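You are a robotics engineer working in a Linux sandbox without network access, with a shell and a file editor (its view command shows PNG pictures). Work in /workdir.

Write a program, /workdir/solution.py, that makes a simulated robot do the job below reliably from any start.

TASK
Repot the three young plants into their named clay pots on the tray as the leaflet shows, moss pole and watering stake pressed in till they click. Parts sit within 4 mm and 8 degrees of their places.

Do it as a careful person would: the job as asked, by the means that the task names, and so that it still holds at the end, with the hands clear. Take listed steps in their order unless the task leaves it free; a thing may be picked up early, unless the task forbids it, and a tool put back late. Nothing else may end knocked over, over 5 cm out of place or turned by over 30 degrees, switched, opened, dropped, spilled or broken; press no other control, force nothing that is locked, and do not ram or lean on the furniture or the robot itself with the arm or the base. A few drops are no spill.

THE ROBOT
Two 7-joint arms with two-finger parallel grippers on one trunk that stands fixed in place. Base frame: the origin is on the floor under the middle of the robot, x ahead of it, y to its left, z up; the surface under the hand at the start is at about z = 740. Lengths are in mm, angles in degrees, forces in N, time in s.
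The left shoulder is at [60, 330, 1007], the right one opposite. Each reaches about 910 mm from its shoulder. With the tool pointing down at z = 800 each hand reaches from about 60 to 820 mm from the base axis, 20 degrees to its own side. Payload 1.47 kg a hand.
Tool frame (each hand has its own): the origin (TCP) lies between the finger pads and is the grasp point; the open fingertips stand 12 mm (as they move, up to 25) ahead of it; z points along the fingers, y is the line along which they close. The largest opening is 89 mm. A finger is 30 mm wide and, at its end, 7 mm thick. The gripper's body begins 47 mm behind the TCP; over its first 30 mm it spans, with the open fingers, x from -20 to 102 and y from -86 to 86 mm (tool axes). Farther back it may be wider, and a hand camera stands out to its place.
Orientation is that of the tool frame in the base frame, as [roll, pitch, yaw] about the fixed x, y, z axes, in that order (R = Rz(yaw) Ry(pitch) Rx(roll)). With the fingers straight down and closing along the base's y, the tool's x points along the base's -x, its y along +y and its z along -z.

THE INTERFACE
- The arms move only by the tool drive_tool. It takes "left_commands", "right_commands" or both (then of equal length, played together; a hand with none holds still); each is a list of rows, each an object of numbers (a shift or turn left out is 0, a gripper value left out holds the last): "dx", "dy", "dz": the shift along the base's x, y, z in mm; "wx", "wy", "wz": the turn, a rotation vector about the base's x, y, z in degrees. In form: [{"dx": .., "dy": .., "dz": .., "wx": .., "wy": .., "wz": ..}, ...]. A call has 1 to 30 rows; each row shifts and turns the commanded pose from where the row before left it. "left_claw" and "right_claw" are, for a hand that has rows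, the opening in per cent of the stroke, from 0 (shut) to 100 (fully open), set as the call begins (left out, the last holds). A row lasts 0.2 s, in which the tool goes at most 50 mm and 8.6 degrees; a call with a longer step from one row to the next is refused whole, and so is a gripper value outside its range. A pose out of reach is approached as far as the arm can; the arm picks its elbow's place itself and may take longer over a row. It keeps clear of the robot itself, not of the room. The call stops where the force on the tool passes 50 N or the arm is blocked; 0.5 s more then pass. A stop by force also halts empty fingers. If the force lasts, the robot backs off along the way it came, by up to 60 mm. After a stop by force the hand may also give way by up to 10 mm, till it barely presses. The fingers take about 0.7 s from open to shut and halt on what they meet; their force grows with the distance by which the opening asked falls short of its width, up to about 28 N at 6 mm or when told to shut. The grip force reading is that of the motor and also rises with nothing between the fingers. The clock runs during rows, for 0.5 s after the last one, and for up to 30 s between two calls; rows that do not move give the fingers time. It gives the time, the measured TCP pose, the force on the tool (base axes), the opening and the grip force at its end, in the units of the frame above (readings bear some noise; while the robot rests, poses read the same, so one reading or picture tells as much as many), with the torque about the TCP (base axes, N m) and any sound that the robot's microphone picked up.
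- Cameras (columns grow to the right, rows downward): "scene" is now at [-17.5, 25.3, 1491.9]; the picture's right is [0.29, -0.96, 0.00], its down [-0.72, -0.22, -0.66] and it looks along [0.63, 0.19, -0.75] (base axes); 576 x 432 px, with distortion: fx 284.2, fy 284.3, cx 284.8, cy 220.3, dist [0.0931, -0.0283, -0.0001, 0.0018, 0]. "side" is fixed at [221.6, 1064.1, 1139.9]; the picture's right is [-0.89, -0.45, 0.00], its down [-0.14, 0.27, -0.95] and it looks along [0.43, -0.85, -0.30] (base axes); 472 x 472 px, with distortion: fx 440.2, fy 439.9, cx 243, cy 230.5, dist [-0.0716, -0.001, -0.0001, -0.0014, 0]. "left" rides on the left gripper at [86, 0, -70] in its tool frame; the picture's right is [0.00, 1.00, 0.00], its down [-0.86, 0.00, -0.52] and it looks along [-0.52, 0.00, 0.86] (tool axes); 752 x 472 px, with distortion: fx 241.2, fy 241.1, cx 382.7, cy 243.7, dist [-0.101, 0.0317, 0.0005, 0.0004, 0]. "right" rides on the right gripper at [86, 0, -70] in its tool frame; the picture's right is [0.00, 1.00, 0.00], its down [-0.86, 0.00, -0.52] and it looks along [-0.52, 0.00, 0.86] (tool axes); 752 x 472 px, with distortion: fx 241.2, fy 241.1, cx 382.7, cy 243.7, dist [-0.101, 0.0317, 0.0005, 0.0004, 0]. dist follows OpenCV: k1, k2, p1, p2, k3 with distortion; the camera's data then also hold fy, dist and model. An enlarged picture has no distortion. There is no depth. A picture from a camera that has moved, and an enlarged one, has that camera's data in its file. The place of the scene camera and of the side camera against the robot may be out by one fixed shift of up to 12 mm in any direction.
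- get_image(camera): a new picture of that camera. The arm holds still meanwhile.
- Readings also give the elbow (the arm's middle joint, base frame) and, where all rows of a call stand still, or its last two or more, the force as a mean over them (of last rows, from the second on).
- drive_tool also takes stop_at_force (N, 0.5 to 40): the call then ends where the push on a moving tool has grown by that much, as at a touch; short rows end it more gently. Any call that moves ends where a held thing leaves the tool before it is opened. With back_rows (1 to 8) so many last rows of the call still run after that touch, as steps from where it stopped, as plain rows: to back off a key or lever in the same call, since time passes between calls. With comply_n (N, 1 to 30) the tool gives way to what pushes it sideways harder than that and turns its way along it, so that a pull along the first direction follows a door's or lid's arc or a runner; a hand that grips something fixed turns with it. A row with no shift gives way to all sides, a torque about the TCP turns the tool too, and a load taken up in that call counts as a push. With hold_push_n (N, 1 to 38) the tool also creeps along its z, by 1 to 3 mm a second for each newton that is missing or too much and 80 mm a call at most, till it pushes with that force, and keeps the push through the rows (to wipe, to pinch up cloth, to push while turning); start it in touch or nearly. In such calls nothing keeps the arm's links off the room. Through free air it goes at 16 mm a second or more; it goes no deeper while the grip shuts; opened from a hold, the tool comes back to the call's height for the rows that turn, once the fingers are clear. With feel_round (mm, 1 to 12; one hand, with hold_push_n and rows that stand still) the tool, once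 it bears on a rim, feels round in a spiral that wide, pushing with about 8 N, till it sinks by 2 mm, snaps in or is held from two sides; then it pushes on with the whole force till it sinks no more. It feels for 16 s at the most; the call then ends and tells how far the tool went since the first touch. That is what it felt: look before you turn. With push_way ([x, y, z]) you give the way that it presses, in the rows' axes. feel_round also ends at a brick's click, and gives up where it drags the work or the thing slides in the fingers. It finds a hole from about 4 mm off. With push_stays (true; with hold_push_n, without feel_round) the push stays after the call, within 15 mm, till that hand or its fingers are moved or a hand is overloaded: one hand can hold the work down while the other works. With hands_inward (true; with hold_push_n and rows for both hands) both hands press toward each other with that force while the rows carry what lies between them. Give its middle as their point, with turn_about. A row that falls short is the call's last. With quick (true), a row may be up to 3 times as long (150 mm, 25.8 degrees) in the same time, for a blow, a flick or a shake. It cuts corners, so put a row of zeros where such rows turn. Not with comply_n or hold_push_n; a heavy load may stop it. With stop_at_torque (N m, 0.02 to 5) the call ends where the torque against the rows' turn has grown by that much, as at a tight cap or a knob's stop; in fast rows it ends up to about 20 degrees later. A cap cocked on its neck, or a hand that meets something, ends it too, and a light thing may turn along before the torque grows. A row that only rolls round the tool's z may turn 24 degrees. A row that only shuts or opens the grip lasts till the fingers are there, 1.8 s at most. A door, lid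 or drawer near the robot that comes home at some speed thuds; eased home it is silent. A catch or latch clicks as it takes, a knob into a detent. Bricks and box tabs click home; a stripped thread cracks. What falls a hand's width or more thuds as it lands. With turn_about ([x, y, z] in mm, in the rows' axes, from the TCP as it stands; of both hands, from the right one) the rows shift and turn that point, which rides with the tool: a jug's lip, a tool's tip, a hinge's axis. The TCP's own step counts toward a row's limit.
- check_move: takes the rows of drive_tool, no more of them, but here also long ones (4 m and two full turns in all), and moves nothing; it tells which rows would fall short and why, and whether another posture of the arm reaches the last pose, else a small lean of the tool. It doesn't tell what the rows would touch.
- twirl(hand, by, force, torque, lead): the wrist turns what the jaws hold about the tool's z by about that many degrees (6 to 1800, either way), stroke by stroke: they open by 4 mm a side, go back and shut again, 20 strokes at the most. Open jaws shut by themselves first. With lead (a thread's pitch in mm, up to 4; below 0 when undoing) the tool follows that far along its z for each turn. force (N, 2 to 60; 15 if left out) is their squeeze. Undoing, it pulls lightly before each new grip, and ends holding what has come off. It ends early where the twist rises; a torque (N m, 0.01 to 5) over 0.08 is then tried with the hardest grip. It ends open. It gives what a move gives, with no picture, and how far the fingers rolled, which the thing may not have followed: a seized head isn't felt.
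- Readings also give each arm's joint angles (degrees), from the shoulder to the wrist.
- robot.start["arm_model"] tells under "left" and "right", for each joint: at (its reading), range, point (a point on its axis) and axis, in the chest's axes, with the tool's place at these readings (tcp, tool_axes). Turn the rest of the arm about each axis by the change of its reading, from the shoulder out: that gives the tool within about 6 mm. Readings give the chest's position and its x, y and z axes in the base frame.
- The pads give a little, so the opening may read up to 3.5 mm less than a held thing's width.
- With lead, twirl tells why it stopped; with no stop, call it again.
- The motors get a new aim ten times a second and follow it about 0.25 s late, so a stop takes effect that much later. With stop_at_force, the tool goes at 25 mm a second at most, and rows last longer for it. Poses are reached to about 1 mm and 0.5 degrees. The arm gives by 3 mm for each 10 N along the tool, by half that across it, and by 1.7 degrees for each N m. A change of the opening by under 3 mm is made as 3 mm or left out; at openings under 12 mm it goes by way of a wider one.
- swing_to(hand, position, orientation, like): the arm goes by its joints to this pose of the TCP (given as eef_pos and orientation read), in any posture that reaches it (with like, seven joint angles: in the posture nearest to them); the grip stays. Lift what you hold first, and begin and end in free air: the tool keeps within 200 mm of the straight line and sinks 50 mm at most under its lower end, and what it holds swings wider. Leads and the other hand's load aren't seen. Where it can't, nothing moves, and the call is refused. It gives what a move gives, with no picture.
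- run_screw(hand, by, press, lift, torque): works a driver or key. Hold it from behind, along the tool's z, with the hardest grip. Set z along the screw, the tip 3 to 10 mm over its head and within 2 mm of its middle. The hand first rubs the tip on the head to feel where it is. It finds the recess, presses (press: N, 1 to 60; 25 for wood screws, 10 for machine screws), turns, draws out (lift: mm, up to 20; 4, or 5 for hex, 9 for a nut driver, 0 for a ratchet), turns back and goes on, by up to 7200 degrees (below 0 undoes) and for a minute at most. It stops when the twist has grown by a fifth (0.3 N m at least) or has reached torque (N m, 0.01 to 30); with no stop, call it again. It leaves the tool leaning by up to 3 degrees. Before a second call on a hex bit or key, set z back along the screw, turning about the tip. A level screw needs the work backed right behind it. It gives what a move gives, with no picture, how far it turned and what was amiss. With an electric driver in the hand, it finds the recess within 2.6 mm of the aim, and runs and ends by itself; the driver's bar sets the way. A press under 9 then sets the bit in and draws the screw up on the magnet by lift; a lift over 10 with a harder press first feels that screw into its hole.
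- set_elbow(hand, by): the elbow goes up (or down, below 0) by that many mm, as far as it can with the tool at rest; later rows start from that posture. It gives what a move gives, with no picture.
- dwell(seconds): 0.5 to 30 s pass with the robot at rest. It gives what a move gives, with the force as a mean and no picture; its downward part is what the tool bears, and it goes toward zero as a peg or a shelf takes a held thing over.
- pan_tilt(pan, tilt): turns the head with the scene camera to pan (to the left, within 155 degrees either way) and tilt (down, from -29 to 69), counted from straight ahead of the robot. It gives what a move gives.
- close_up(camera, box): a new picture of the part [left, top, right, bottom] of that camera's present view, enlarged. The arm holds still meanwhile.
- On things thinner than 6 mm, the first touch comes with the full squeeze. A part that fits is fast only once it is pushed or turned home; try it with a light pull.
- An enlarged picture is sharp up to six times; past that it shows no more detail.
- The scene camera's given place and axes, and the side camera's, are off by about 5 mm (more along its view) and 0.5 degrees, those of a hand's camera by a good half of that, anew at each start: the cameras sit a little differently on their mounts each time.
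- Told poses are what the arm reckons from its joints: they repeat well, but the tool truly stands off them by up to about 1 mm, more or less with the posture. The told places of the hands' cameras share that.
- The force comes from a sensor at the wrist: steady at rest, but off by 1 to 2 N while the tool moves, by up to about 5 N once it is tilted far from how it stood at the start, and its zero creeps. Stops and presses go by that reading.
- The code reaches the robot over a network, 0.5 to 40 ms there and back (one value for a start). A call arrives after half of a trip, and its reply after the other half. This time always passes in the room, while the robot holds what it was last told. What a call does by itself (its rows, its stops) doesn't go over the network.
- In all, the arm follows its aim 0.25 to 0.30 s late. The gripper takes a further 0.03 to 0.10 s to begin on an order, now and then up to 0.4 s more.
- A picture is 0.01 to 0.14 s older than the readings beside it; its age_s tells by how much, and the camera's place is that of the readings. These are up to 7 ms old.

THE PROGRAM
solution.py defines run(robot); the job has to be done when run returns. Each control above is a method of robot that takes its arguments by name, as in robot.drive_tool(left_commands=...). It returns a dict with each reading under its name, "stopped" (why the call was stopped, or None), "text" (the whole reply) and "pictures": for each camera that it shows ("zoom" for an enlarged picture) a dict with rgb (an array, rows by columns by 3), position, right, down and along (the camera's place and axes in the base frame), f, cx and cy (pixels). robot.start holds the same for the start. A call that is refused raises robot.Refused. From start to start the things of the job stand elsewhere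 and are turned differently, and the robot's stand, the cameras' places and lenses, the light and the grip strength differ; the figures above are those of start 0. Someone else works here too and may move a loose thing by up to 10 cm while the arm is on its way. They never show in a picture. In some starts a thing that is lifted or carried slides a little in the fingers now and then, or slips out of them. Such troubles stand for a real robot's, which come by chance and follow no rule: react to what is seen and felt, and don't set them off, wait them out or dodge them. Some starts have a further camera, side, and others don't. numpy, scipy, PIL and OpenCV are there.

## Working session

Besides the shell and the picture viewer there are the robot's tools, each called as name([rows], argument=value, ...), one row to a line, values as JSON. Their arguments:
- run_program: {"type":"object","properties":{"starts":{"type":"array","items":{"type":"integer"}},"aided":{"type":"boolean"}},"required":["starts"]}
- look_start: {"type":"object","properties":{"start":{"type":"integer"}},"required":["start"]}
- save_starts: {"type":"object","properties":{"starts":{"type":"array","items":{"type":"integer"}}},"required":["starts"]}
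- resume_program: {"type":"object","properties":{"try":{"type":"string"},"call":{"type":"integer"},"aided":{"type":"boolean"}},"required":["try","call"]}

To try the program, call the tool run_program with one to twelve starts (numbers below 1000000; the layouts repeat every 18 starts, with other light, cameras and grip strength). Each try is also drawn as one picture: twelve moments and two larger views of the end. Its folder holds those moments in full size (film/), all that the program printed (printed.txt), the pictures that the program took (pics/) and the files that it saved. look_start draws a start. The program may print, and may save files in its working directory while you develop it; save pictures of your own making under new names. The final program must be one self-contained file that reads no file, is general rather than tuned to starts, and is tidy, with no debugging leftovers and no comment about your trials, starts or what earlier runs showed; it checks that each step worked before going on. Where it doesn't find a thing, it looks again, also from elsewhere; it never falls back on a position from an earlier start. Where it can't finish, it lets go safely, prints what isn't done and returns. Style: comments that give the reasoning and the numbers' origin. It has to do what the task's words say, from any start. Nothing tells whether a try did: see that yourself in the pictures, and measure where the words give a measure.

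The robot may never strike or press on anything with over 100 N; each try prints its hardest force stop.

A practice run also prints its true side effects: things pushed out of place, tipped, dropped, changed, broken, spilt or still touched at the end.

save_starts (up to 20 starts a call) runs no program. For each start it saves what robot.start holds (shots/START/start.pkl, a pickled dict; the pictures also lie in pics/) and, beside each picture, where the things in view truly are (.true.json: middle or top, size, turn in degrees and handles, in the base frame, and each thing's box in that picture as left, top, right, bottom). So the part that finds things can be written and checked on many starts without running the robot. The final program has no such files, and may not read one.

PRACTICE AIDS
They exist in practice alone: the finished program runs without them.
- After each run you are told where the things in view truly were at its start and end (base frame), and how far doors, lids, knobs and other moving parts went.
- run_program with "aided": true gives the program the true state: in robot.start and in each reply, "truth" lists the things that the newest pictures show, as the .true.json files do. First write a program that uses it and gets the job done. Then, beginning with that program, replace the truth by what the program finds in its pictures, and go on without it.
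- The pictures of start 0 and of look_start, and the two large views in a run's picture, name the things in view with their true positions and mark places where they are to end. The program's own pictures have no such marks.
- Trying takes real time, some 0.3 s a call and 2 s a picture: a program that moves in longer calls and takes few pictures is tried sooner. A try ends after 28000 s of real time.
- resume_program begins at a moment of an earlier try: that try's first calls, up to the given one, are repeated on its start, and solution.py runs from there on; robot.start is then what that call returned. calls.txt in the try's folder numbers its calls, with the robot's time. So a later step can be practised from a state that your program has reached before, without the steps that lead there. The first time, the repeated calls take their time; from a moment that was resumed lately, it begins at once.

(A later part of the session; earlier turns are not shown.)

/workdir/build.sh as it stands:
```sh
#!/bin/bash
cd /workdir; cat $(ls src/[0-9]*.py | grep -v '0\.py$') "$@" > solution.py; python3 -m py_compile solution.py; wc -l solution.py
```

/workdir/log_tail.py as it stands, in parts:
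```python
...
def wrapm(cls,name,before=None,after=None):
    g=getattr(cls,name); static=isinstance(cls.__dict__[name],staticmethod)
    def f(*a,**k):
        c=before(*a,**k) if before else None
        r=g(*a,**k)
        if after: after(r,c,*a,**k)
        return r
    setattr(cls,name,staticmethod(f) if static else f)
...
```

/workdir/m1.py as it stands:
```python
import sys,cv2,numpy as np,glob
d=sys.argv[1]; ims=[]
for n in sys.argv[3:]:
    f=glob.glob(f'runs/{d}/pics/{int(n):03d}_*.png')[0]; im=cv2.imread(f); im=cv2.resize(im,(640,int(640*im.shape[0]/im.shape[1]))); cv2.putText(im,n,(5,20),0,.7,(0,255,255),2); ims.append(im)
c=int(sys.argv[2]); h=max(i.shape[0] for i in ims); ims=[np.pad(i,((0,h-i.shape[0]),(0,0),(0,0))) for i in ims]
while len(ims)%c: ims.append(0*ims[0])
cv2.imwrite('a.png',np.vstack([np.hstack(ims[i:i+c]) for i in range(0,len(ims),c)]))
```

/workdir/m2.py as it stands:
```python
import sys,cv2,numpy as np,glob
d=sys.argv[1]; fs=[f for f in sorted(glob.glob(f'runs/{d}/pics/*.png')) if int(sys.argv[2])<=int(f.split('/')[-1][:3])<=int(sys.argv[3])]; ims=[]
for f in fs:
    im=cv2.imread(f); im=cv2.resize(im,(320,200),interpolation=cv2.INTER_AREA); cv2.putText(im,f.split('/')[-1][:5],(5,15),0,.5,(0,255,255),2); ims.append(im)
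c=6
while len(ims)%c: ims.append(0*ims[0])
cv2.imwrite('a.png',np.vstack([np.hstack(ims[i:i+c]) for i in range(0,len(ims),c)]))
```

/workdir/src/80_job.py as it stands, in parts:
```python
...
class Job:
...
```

View /workdir/a.png

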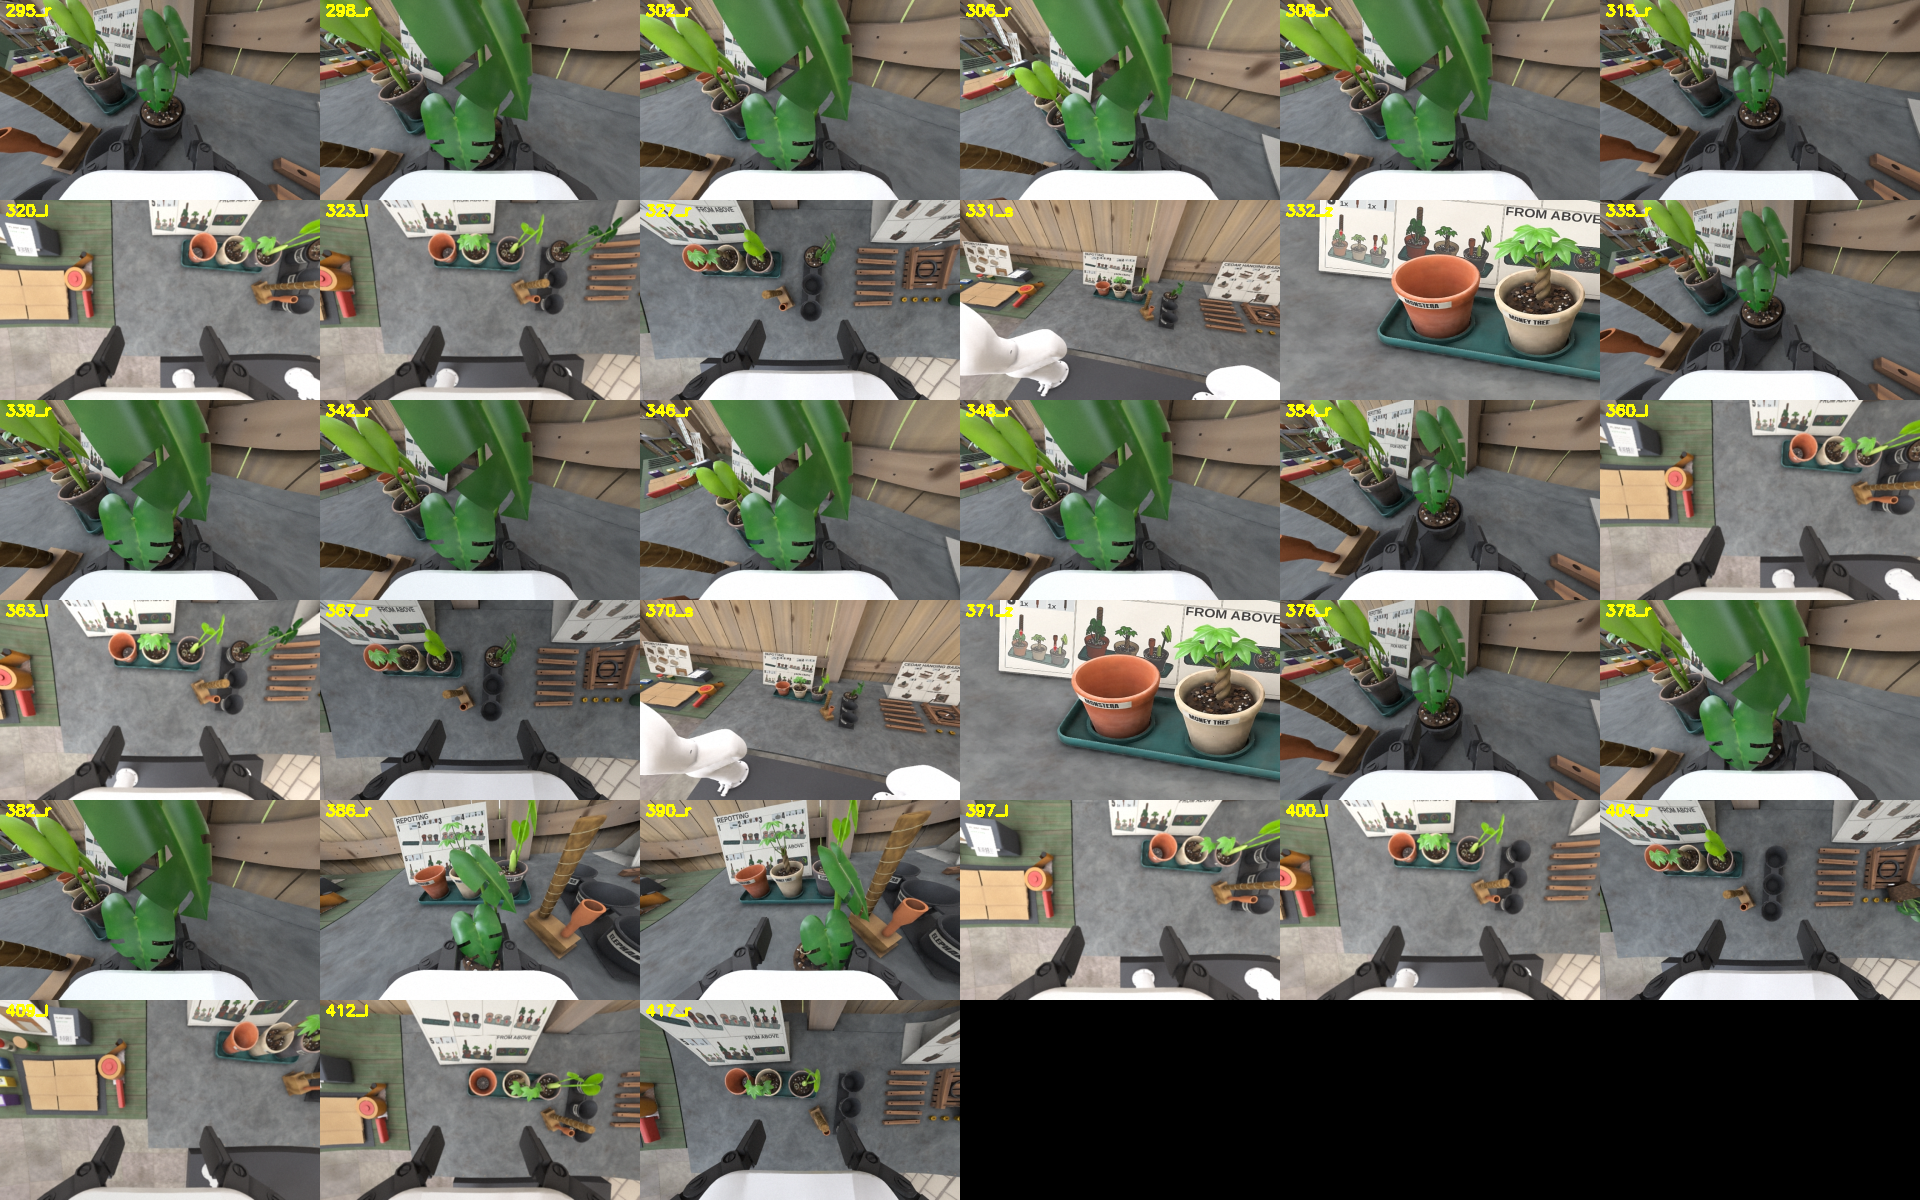

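```bash
cd /workdir && python3 m1.py 049_start117 2 378 382 386 390 && cp a.png b.png && ls runs/049_start111/pics/*.png | sed 's/.*\///; s/.png//; s/_left/l/; s/_right/r/' | tr '\n' ' ' | cut -c330-; python3 m2.py 049_start111 290 600; cat runs/049_start117/pics/386_right.json | cut -c1-600
```

```text
23l 226l 236l 239l 243r 247_scene 248_zoom 252l 255l 259l 264l 266l 272l 280r 282r 287r 292r 298r 306l 308l 312l 316l 318l 325l 332r 334r 338r 342r 348r 355l 357l 361l 365l 370l 375l 378l 382l 385l 390l 393l 397r 401_scene 402_zoom 405l 408l 413l 417l 422l 429l 431l 435l 439l 445l 449l 452l 456l 460l 467l 472l 475l 480r 483_scene 484_zoom 487l 490l 493l 496l 500l 503l 507r 511_scene 512_zoom 515l 518l 522l 526l 532l 537l 540l 545l 549l 555l 560l 563l 567l 572l 574l 579l 584l 586l 591l 595l 597l 603l 609l 612l 616l 620l 623l 629l 633l 636l 640l 645l 647l 652l 656l 659l 663r 
{"position": [426.9, 73.5, 987.9], "right": [0.0465, -0.9926, -0.1129], "down": [-0.7168, 0.0455, -0.6958], "along": [0.6957, 0.1132, -0.7094], "f": 241.2, "cx": 382.7, "cy": 243.7, "fy": 241.1, "dist": [-0.101, 0.0317, 0.0005, 0.0004, 0], "model": "radial", "age_s": 0.028}
```

View /workdir/b.png

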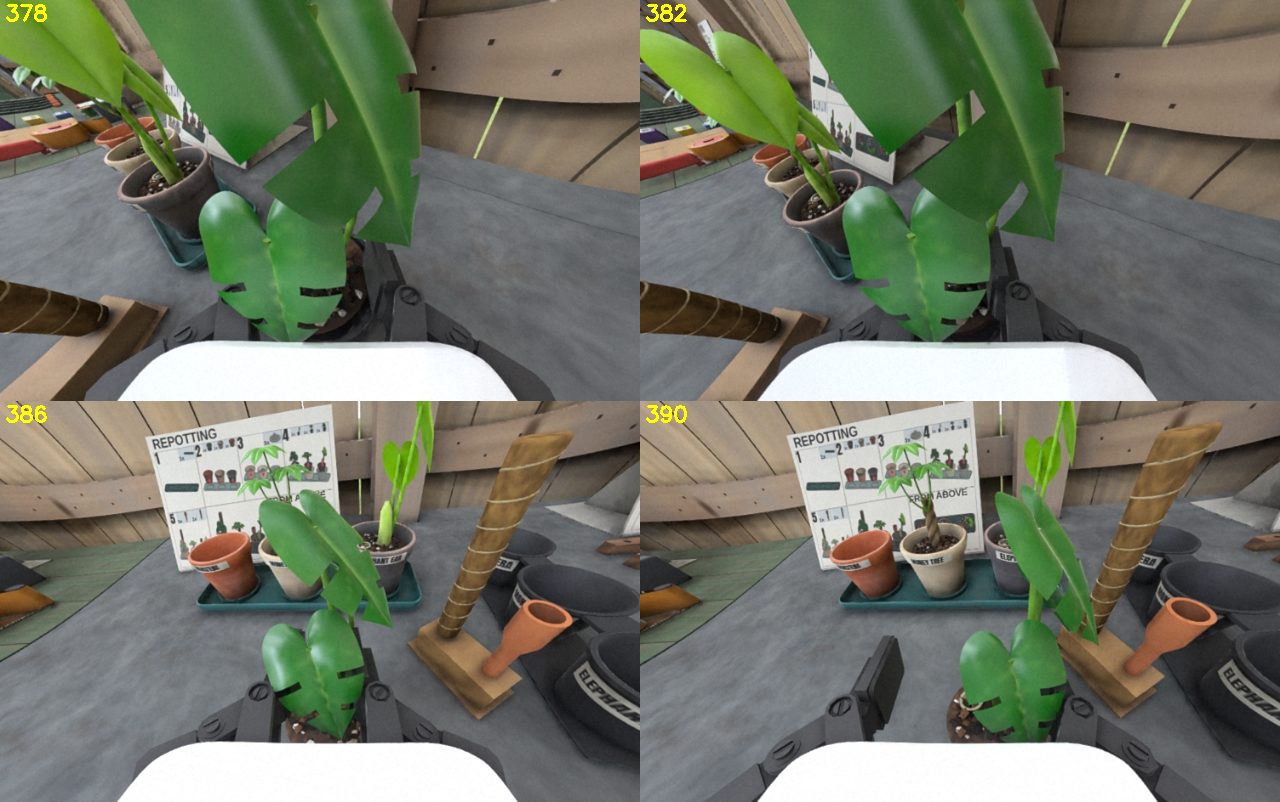

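View /workdir/a.png

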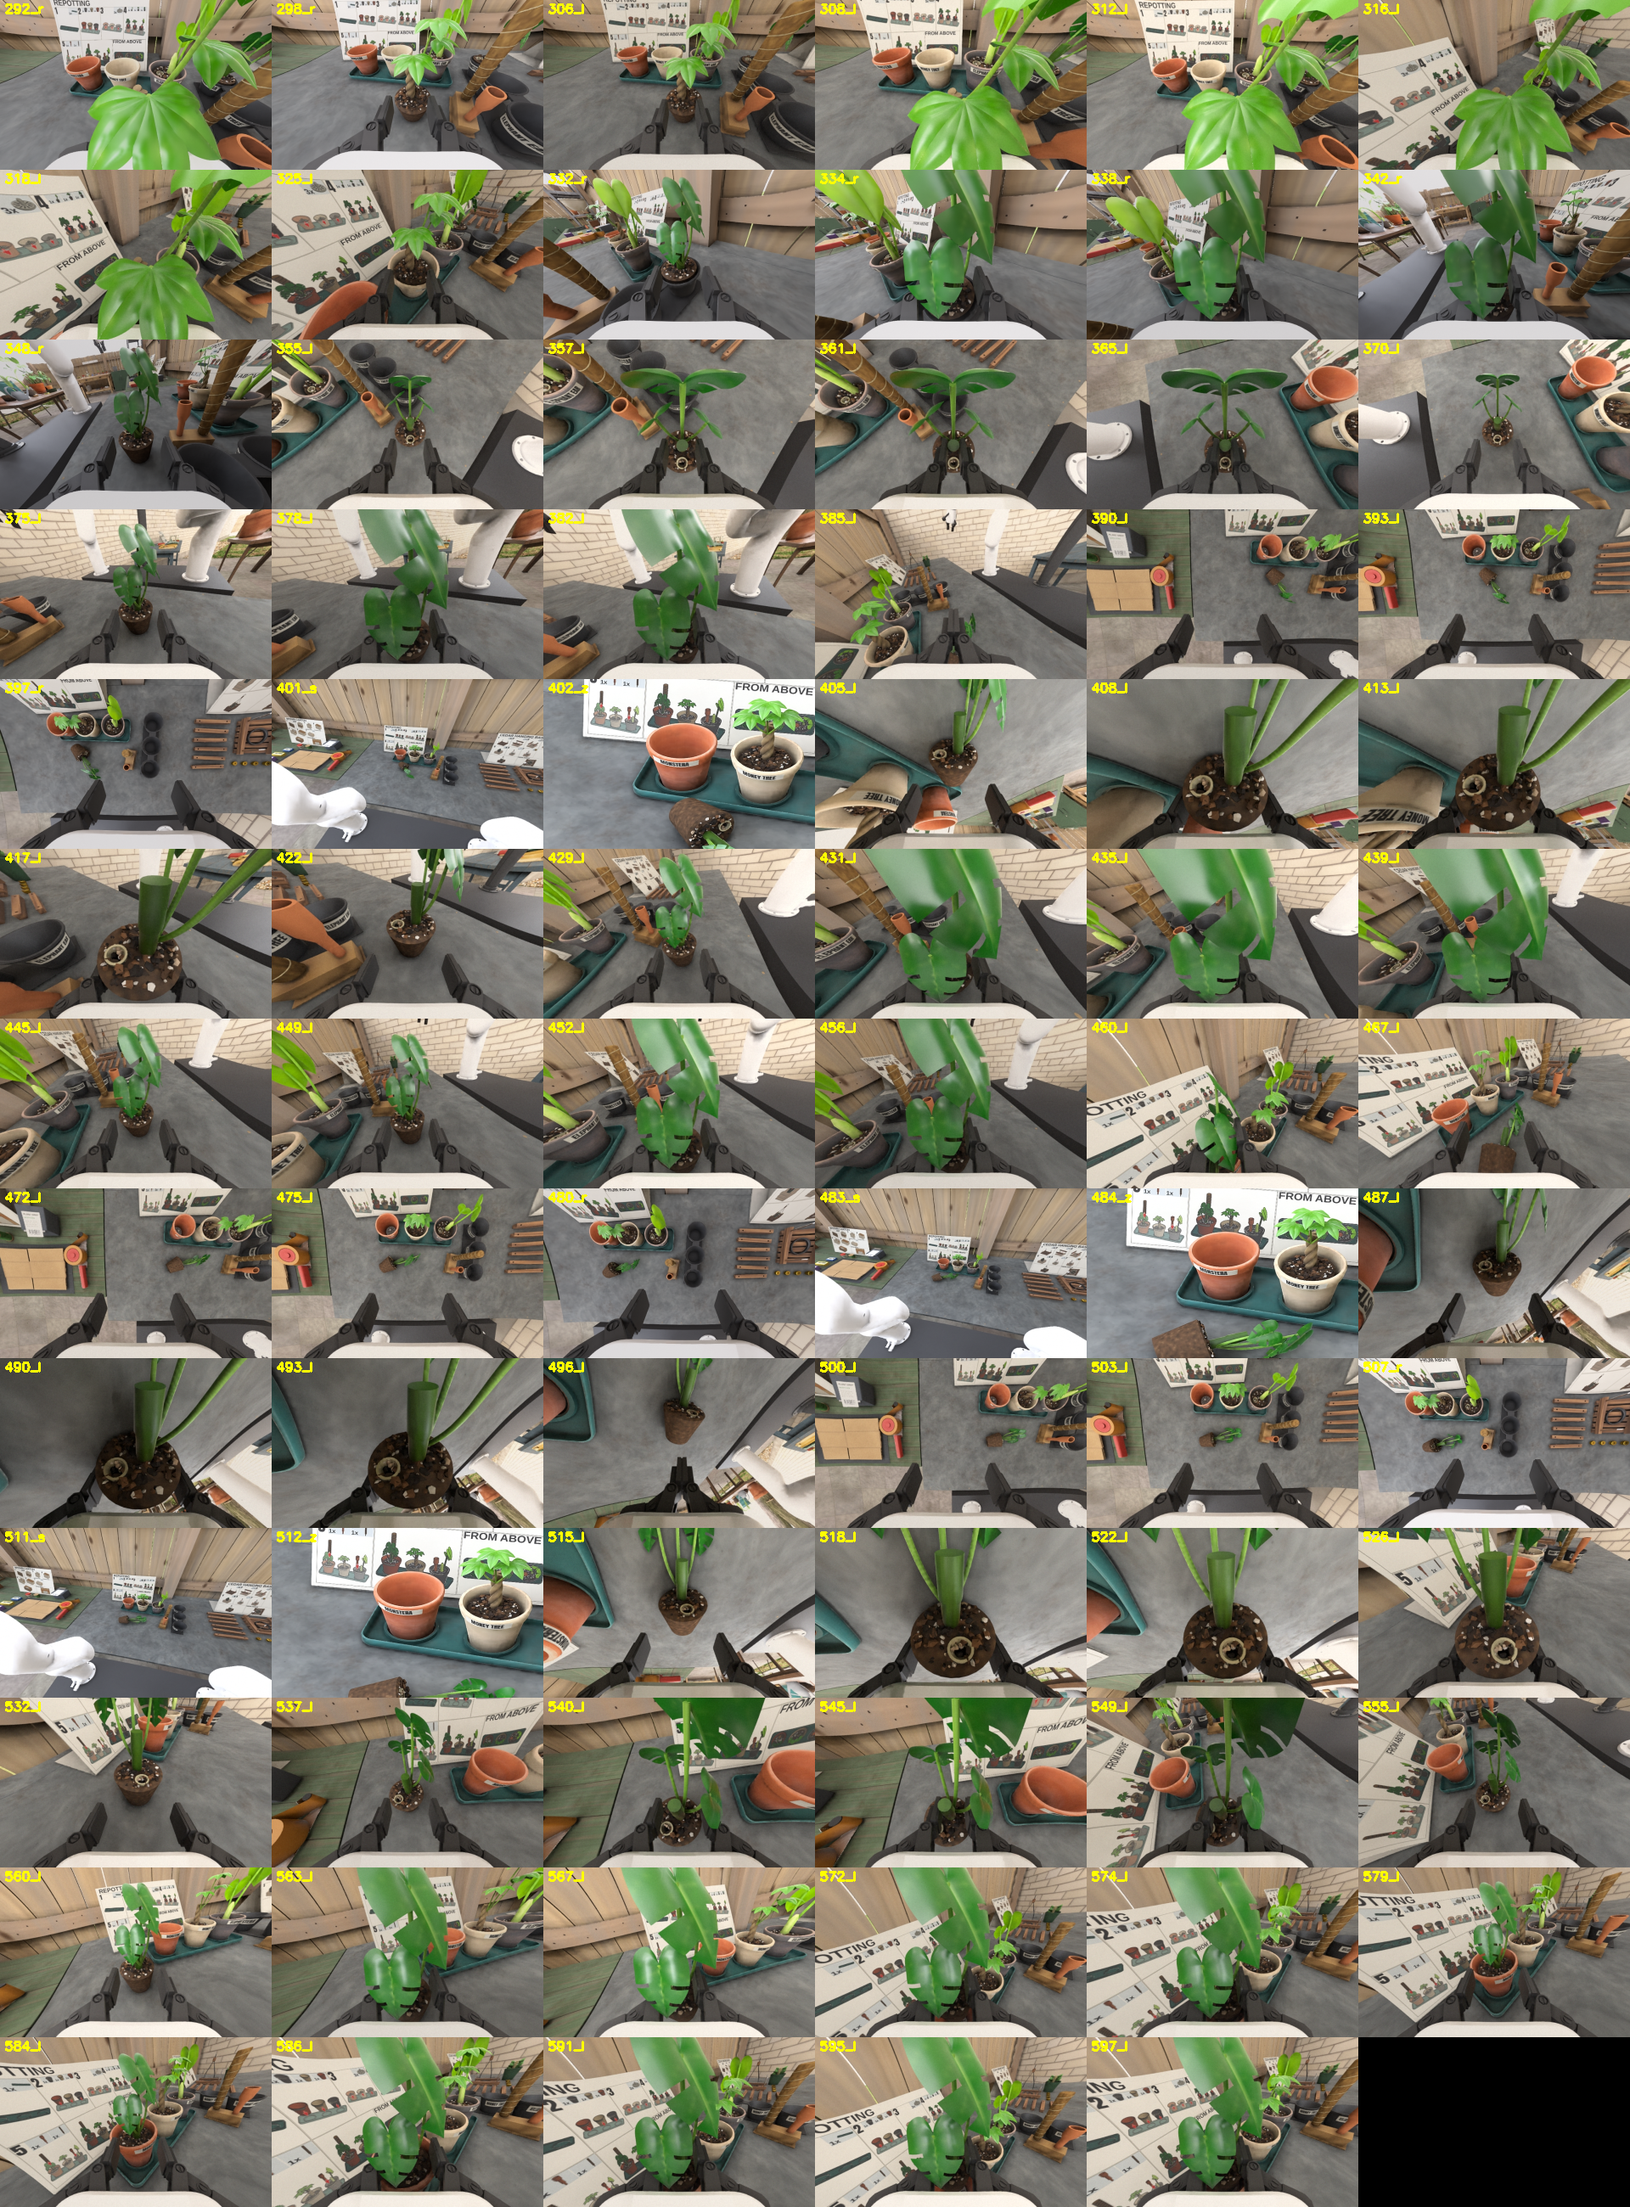

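```bash
cd /workdir && cat > carry_tail.py <<'EOF'

_carry=Job.carry; NC=[0]
def carry(j,m):
    try: _carry(j,m)
    except Trouble as e:
        if 'no free way' in str(e):
            NC[0]+=1; h=m.hand
            pickle.dump(dict(start=j.robot.start,state={a:b for a,b in j.state.items() if a not in('pictures','truth')},belief=[t.T for t in j.bench.things],hand=j.hands.index(h),hold=h.hold,thing=j.bench.things.index(m.thing),k=m.k,source=m.source,target=m.target,way_in=m.way_in,way_out=m.way_out,descent=m.descent[2],top=m.descent[0],planned=PLANNED.get(m)),open('carry%d.pkl'%NC[0],'wb'))
        raise
Job.carry=carry
PLANNED={}
wrapm(Job,'grasp',lambda j,m:PLANNED.__setitem__(m,m.source))
EOF
./build.sh log_tail.py carry_tail.py; sed -n 1,94p src/60_routes.py; sed -n '/def follow/,/^def tip/p' src/20_arm.py | head -70
```

```text
2360 solution.py


# ---------------------------------------------------------------- routes

class Space:
    """What a hand and its load have to keep clear of: a cloud of surface points, and the bench."""

    def __init__(self, clouds, bench):
        self.tree = cKDTree(np.vstack(clouds), balanced_tree=False)
        self.bench = bench

    def gaps(self, balls, floor=True):
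        """The least gap for each set of balls [n, m, 4]; gaps over 40 mm all count as 40."""
        centres, radii = balls[..., :3], balls[..., 3]
        gap = np.full(radii.shape, 40.0)
        for part, widest in ((radii <= 14, 14), (radii > 14, 62)):
            if part.any():
                gap[part] = self.tree.query(centres[part], distance_upper_bound=widest + 40)[0] - radii[part]
        if floor:
            gap = np.minimum(gap, centres[..., 2] - radii - self.bench)
        return np.minimum(gap.min(-1), 40.0)


def placed(tools, balls):
    tools = np.asarray(tools).reshape(-1, 4, 4)
    centres = np.einsum("nij,mj->nmi", tools[:, :3, :3], balls[:, :3]) + tools[:, None, :3, 3]
    return np.concatenate([centres, np.broadcast_to(balls[None, :, 3:], centres.shape[:2] + (1,))], -1)


class Leg:
    """A straight move. A level leg turns about the vertical, which keeps a load upright; any other
    turns the fingers' direction the short way and rolls about it. laps adds whole turns."""

    def __init__(self, start, end, level=False, laps=0):
        self.start, self.end, self.level, self.laps = start, end, level, laps
        A, B = start[:3, :3], end[:3, :3]
        self.axis = UP if level else A[:, 2]
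        moved = B @ A.T @ self.axis
        cross = np.cross(self.axis, moved)
        self.swing = unit(cross) * np.arctan2(norm(cross), self.axis @ moved)
        rest = Rotation.from_rotvec(-self.swing).as_matrix() @ B @ A.T
        self.twist = Rotation.from_matrix(rest).as_rotvec() @ self.axis + 2 * np.pi * laps
        self.length = norm(end[:3, 3] - start[:3, 3])
        self.angle = np.degrees(np.hypot(self.twist, norm(self.swing)))

    def at(self, shares):
        shares = np.asarray(shares, float)[:, None]
        turn = Rotation.from_rotvec(shares * self.swing) * Rotation.from_rotvec(shares * self.twist * self.axis)
        tools = np.tile(np.eye(4), (len(shares), 1, 1))
        tools[:, :3, :3] = turn.as_matrix() @ self.start[:3, :3]
        tools[:, :3, 3] = self.start[:3, 3] + shares * (self.end[:3, 3] - self.start[:3, 3])
        return tools

    def steps(self, shift=14.0, turn=4.0):
        count = int(max(1, np.ceil(self.length / shift), np.ceil(self.angle / turn)))
        return self.at(np.arange(1, count + 1) / count)

    def paced(self, shift, turn):
        """One pose a row, the first and last rows shorter so that nothing is jerked."""
        need = max(self.length / shift, self.angle / turn, 0.01)
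        count = int(np.ceil(need + 1)) if need > 1 else 1 + (need > 0.4)
        pace = np.minimum(1.0, np.minimum(np.arange(count) + 1, count - np.arange(count)) / 2)
        return self.at(np.cumsum(pace) / pace.sum())

    def effort(self):
        return np.hypot(self.length, 4 * self.angle) + 40


def chain_of(poses, level=False):
    return [Leg(a, b, level) for a, b in zip(poses, poses[1:])]


def level_legs(start, end):
    """The two ways round between two poses of an upright load, the shorter first."""
    return sorted((Leg(start, end, True, laps) for laps in (0, 1, -1)), key=Leg.effort)[:2]


def reversed_legs(legs):
    return [Leg(leg.end, leg.start, leg.level, leg.laps * -1) for leg in legs[::-1]]


class Router:
    """Tries ways for one arm, with the given balls round its tool, on the model of the arm and the bench.
    Plans are made with full margins; ease (0 to 1) gives them up where things turned out otherwise."""

    # A swing sinks by 50 mm at most, and the tallest part tops out at 1020.
    HIGH = 1130.0

    def __init__(self, kinematics, space, balls, ease=0.0):
        self.kinematics, self.space, self.balls, self.ease = kinematics, space, balls, ease
        self.ends = []

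    def set_ends(self, poses, upward):
        """At these poses the way may be as tight as they are; the margin grows with the distance, of which the upward
    def follow(self, q, tools):
        """Leads the arm from the angles q through closely spaced poses by least joint motion, keeping off the
        stops, as the robot does. Gives angles, elbows, wrists and forearm axes, or None if it can't follow."""
        q, trail = np.array(q, float), []
        for target in tools:
            before = q
            for _ in range(8):
                T, points, axes = self.chain(q)
                skew = target[:3, :3] @ T[:3, :3].T
                error = np.r_[(target[:3, 3] - T[:3, 3]) / 300, (skew - skew.T)[(2, 0, 1), (1, 2, 0)] / 2]
                if norm(error) < 0.002:
                    break
                lever = (T[:3, 3] - points) / 300
                swept = axes[:, (1, 2, 0)] * lever[:, (2, 0, 1)] - axes[:, (2, 0, 1)] * lever[:, (1, 2, 0)]
                slope = np.c_[swept, axes].T * self.sign
                solver = slope.T @ np.linalg.inv(slope @ slope.T + 1e-4 * np.eye(6))
                away = 0.15 * (np.maximum(self.limits[:, 0] + 20 - q, 0) - np.maximum(q + 20 - self.limits[:, 1], 0))
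                q = q + np.degrees(solver @ error) + away - solver @ (slope @ away)
            else:
                return None
            if np.abs(q - before).max() > 30 or self.margin(q) < -1:
                return None
            trail.append((q, points[3], points[4], axes[4]))
        return [np.array(part) for part in zip(*trail)]


# ---------------------------------------------------------------- the hand's shape

def tip_reach(opening):
```

run_program(starts=[117,114], aided=true)

```text
start 117: the program ran to its end; ended at 854 s after 455 calls; force stops 0; side effects: none; picture: runs/050_start117/film.png
truly, at the start (base frame, mm): windowsill tray middle [724.0, 155.0, 750.0], turned -93.0 degrees; terracotta windowsill pot middle [716.0, 461.0, 790.0], turned -151.0 degrees; drain disc middle [601.0, 242.0, 755.0], turned -174.0 degrees; young monstera middle [728.0, -213.0, 861.0], turned -4.0 degrees; cream windowsill pot middle [521.0, 527.0, 790.0], turned -29.0 degrees; drain disc middle [437.0, 154.0, 755.0], turned -81.0 degrees; young money tree middle [614.0, -206.0, 856.0], turned -4.0 degrees; slate windowsill pot middle [519.0, 352.0, 790.0], turned 170.0 degrees; drain disc middle [581.0, 76.0, 755.0], turned 45.0 degrees; young elephant ear middle [499.0, -197.0, 872.0], turned -4.0 degrees; moss pole middle [579.0, -48.0, 857.0], turned -62.0 degrees; watering stake middle [526.0, -76.0, 808.0], turned -62.0 degrees; nursery pack middle [614.0, -196.0, 777.0], turned -94.0 degrees; cedar slat middle [577.0, -519.0, 750.0], turned -91.0 degrees; cedar slat middle [525.0, -515.0, 750.0], turned -88.0 degrees; cedar slat middle [629.0, -523.0, 750.0], turned -89.0 degrees
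truly, at the end (base frame, mm): windowsill tray middle [724.0, 155.0, 750.0], turned -93.0 degrees; terracotta windowsill pot middle [730.0, 290.0, 794.0], turned -94.0 degrees; drain disc middle [732.0, 292.0, 764.0], turned -179.0 degrees; young monstera middle [722.0, 291.0, 869.0], turned -92.0 degrees; cream windowsill pot middle [723.0, 155.0, 794.0], turned -94.0 degrees; drain disc middle [723.0, 156.0, 764.0], turned -93.0 degrees; young money tree middle [714.0, 157.0, 865.0], turned -93.0 degrees; slate windowsill pot middle [716.0, 20.0, 794.0], turned 85.0 degrees; drain disc middle [715.0, 23.0, 764.0], turned 58.0 degrees; young elephant ear middle [718.0, 12.0, 881.0], turned 17.0 degrees; moss pole middle [753.0, 290.0, 908.0], turned -49.0 degrees; watering stake middle [709.0, 42.0, 859.0], turned -34.0 degrees
Looking again, as no free way to carry the monstera.
Looking again, as no free way to carry the monstera.
All three plants are repotted.

start 114: the program ran to its end; ended at 368 s after 191 calls; force stops 0; side effects: none; picture: runs/050_start114/film.png
truly, at the start (base frame, mm): windowsill tray middle [708.0, 133.0, 750.0], turned -90.0 degrees; terracotta windowsill pot middle [709.0, 437.0, 790.0], turned 170.0 degrees; drain disc middle [379.0, 15.0, 755.0], turned -104.0 degrees; young monstera middle [682.0, -172.0, 861.0], turned 6.0 degrees; cream windowsill pot middle [439.0, 461.0, 790.0], turned 96.0 degrees; drain disc middle [557.0, 98.0, 755.0], turned 175.0 degrees; young money tree middle [568.0, -186.0, 856.0], turned 6.0 degrees; slate windowsill pot middle [523.0, 263.0, 790.0], turned 46.0 degrees; drain disc middle [860.0, -31.0, 755.0], turned 93.0 degrees; young elephant ear middle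 [453.0, -197.0, 872.0], turned 6.0 degrees; moss pole middle [586.0, -40.0, 857.0], turned -99.0 degrees; watering stake middle [527.0, -31.0, 808.0], turned -99.0 degrees; nursery pack middle [567.0, -176.0, 777.0], turned -84.0 degrees; cedar slat middle [577.0, -519.0, 750.0], turned -91.0 degrees; cedar slat middle [525.0, -515.0, 750.0], turned -88.0 degrees; cedar slat middle [629.0, -523.0, 750.0], turned -90.0 degrees
truly, at the end (base frame, mm): windowsill tray middle [708.0, 133.0, 750.0], turned -90.0 degrees; terracotta windowsill pot middle [710.0, 268.0, 794.0], turned 89.0 degrees; drain disc middle [708.0, 132.0, 764.0], turned -121.0 degrees; young monstera middle [682.0, -172.0, 861.0], turned 6.0 degrees; cream windowsill pot middle [709.0, 132.0, 794.0], turned 90.0 degrees; drain disc middle [709.0, 268.0, 764.0], turned 178.0 degrees; young money tree middle [568.0, -186.0, 856.0], turned 6.0 degrees; slate windowsill pot middle [708.0, -3.0, 794.0], turned 91.0 degrees; drain disc middle [860.0, -31.0, 755.0], turned 93.0 degrees; young elephant ear middle [453.0, -197.0, 872.0], turned 6.0 degrees; moss pole middle [586.0, -40.0, 857.0], turned -99.0 degrees; watering stake middle [527.0, -31.0, 808.0], turned -99.0 degrees
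Looking again, as no grip found for the drain disc for the slate pot.
Looking again, as not to be found: drain disc for the slate pot.
Looking again, as no grip found for the drain disc for the slate pot.
Looking again, as no grip found for the drain disc for the slate pot.
Not in place: drain disc for the slate pot, elephant ear, money tree, monstera, moss pole, watering stake.
```

```bash
cd /workdir && cp -r src src_old11 && ./build.sh && wc -l solution.py src/*.py && cat build.sh && ls runs | tail -30
```

```text
2277 solution.py
  2277 solution.py
   102 src/10_geometry.py
   189 src/20_arm.py
    39 src/30_motion0.py
    56 src/40_camera.py
   147 src/45_fit.py
   354 src/50_things.py
   191 src/60_routes.py
   115 src/65_hands.py
   282 src/70_plans.py
    26 src/72_mount.py
   153 src/74_finding.py
   105 src/76_survey.py
   154 src/78_eyes.py
   403 src/80_job.py
  4593 total
#!/bin/bash
cd /workdir; cat $(ls src/[0-9]*.py | grep -v '0\.py$') "$@" > solution.py; python3 -m py_compile solution.py; wc -l solution.py
047_start100
047_start101
047_start90
047_start91
047_start92
047_start93
047_start94
047_start95
047_start96
047_start97
047_start98
047_start99
048_start102
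048_start103
048_start104
048_start105
049_start106
049_start107
049_start108
049_start109
049_start110
049_start111
049_start112
049_start113
049_start114
049_start115
049_start116
049_start117
050_start114
050_start117
```

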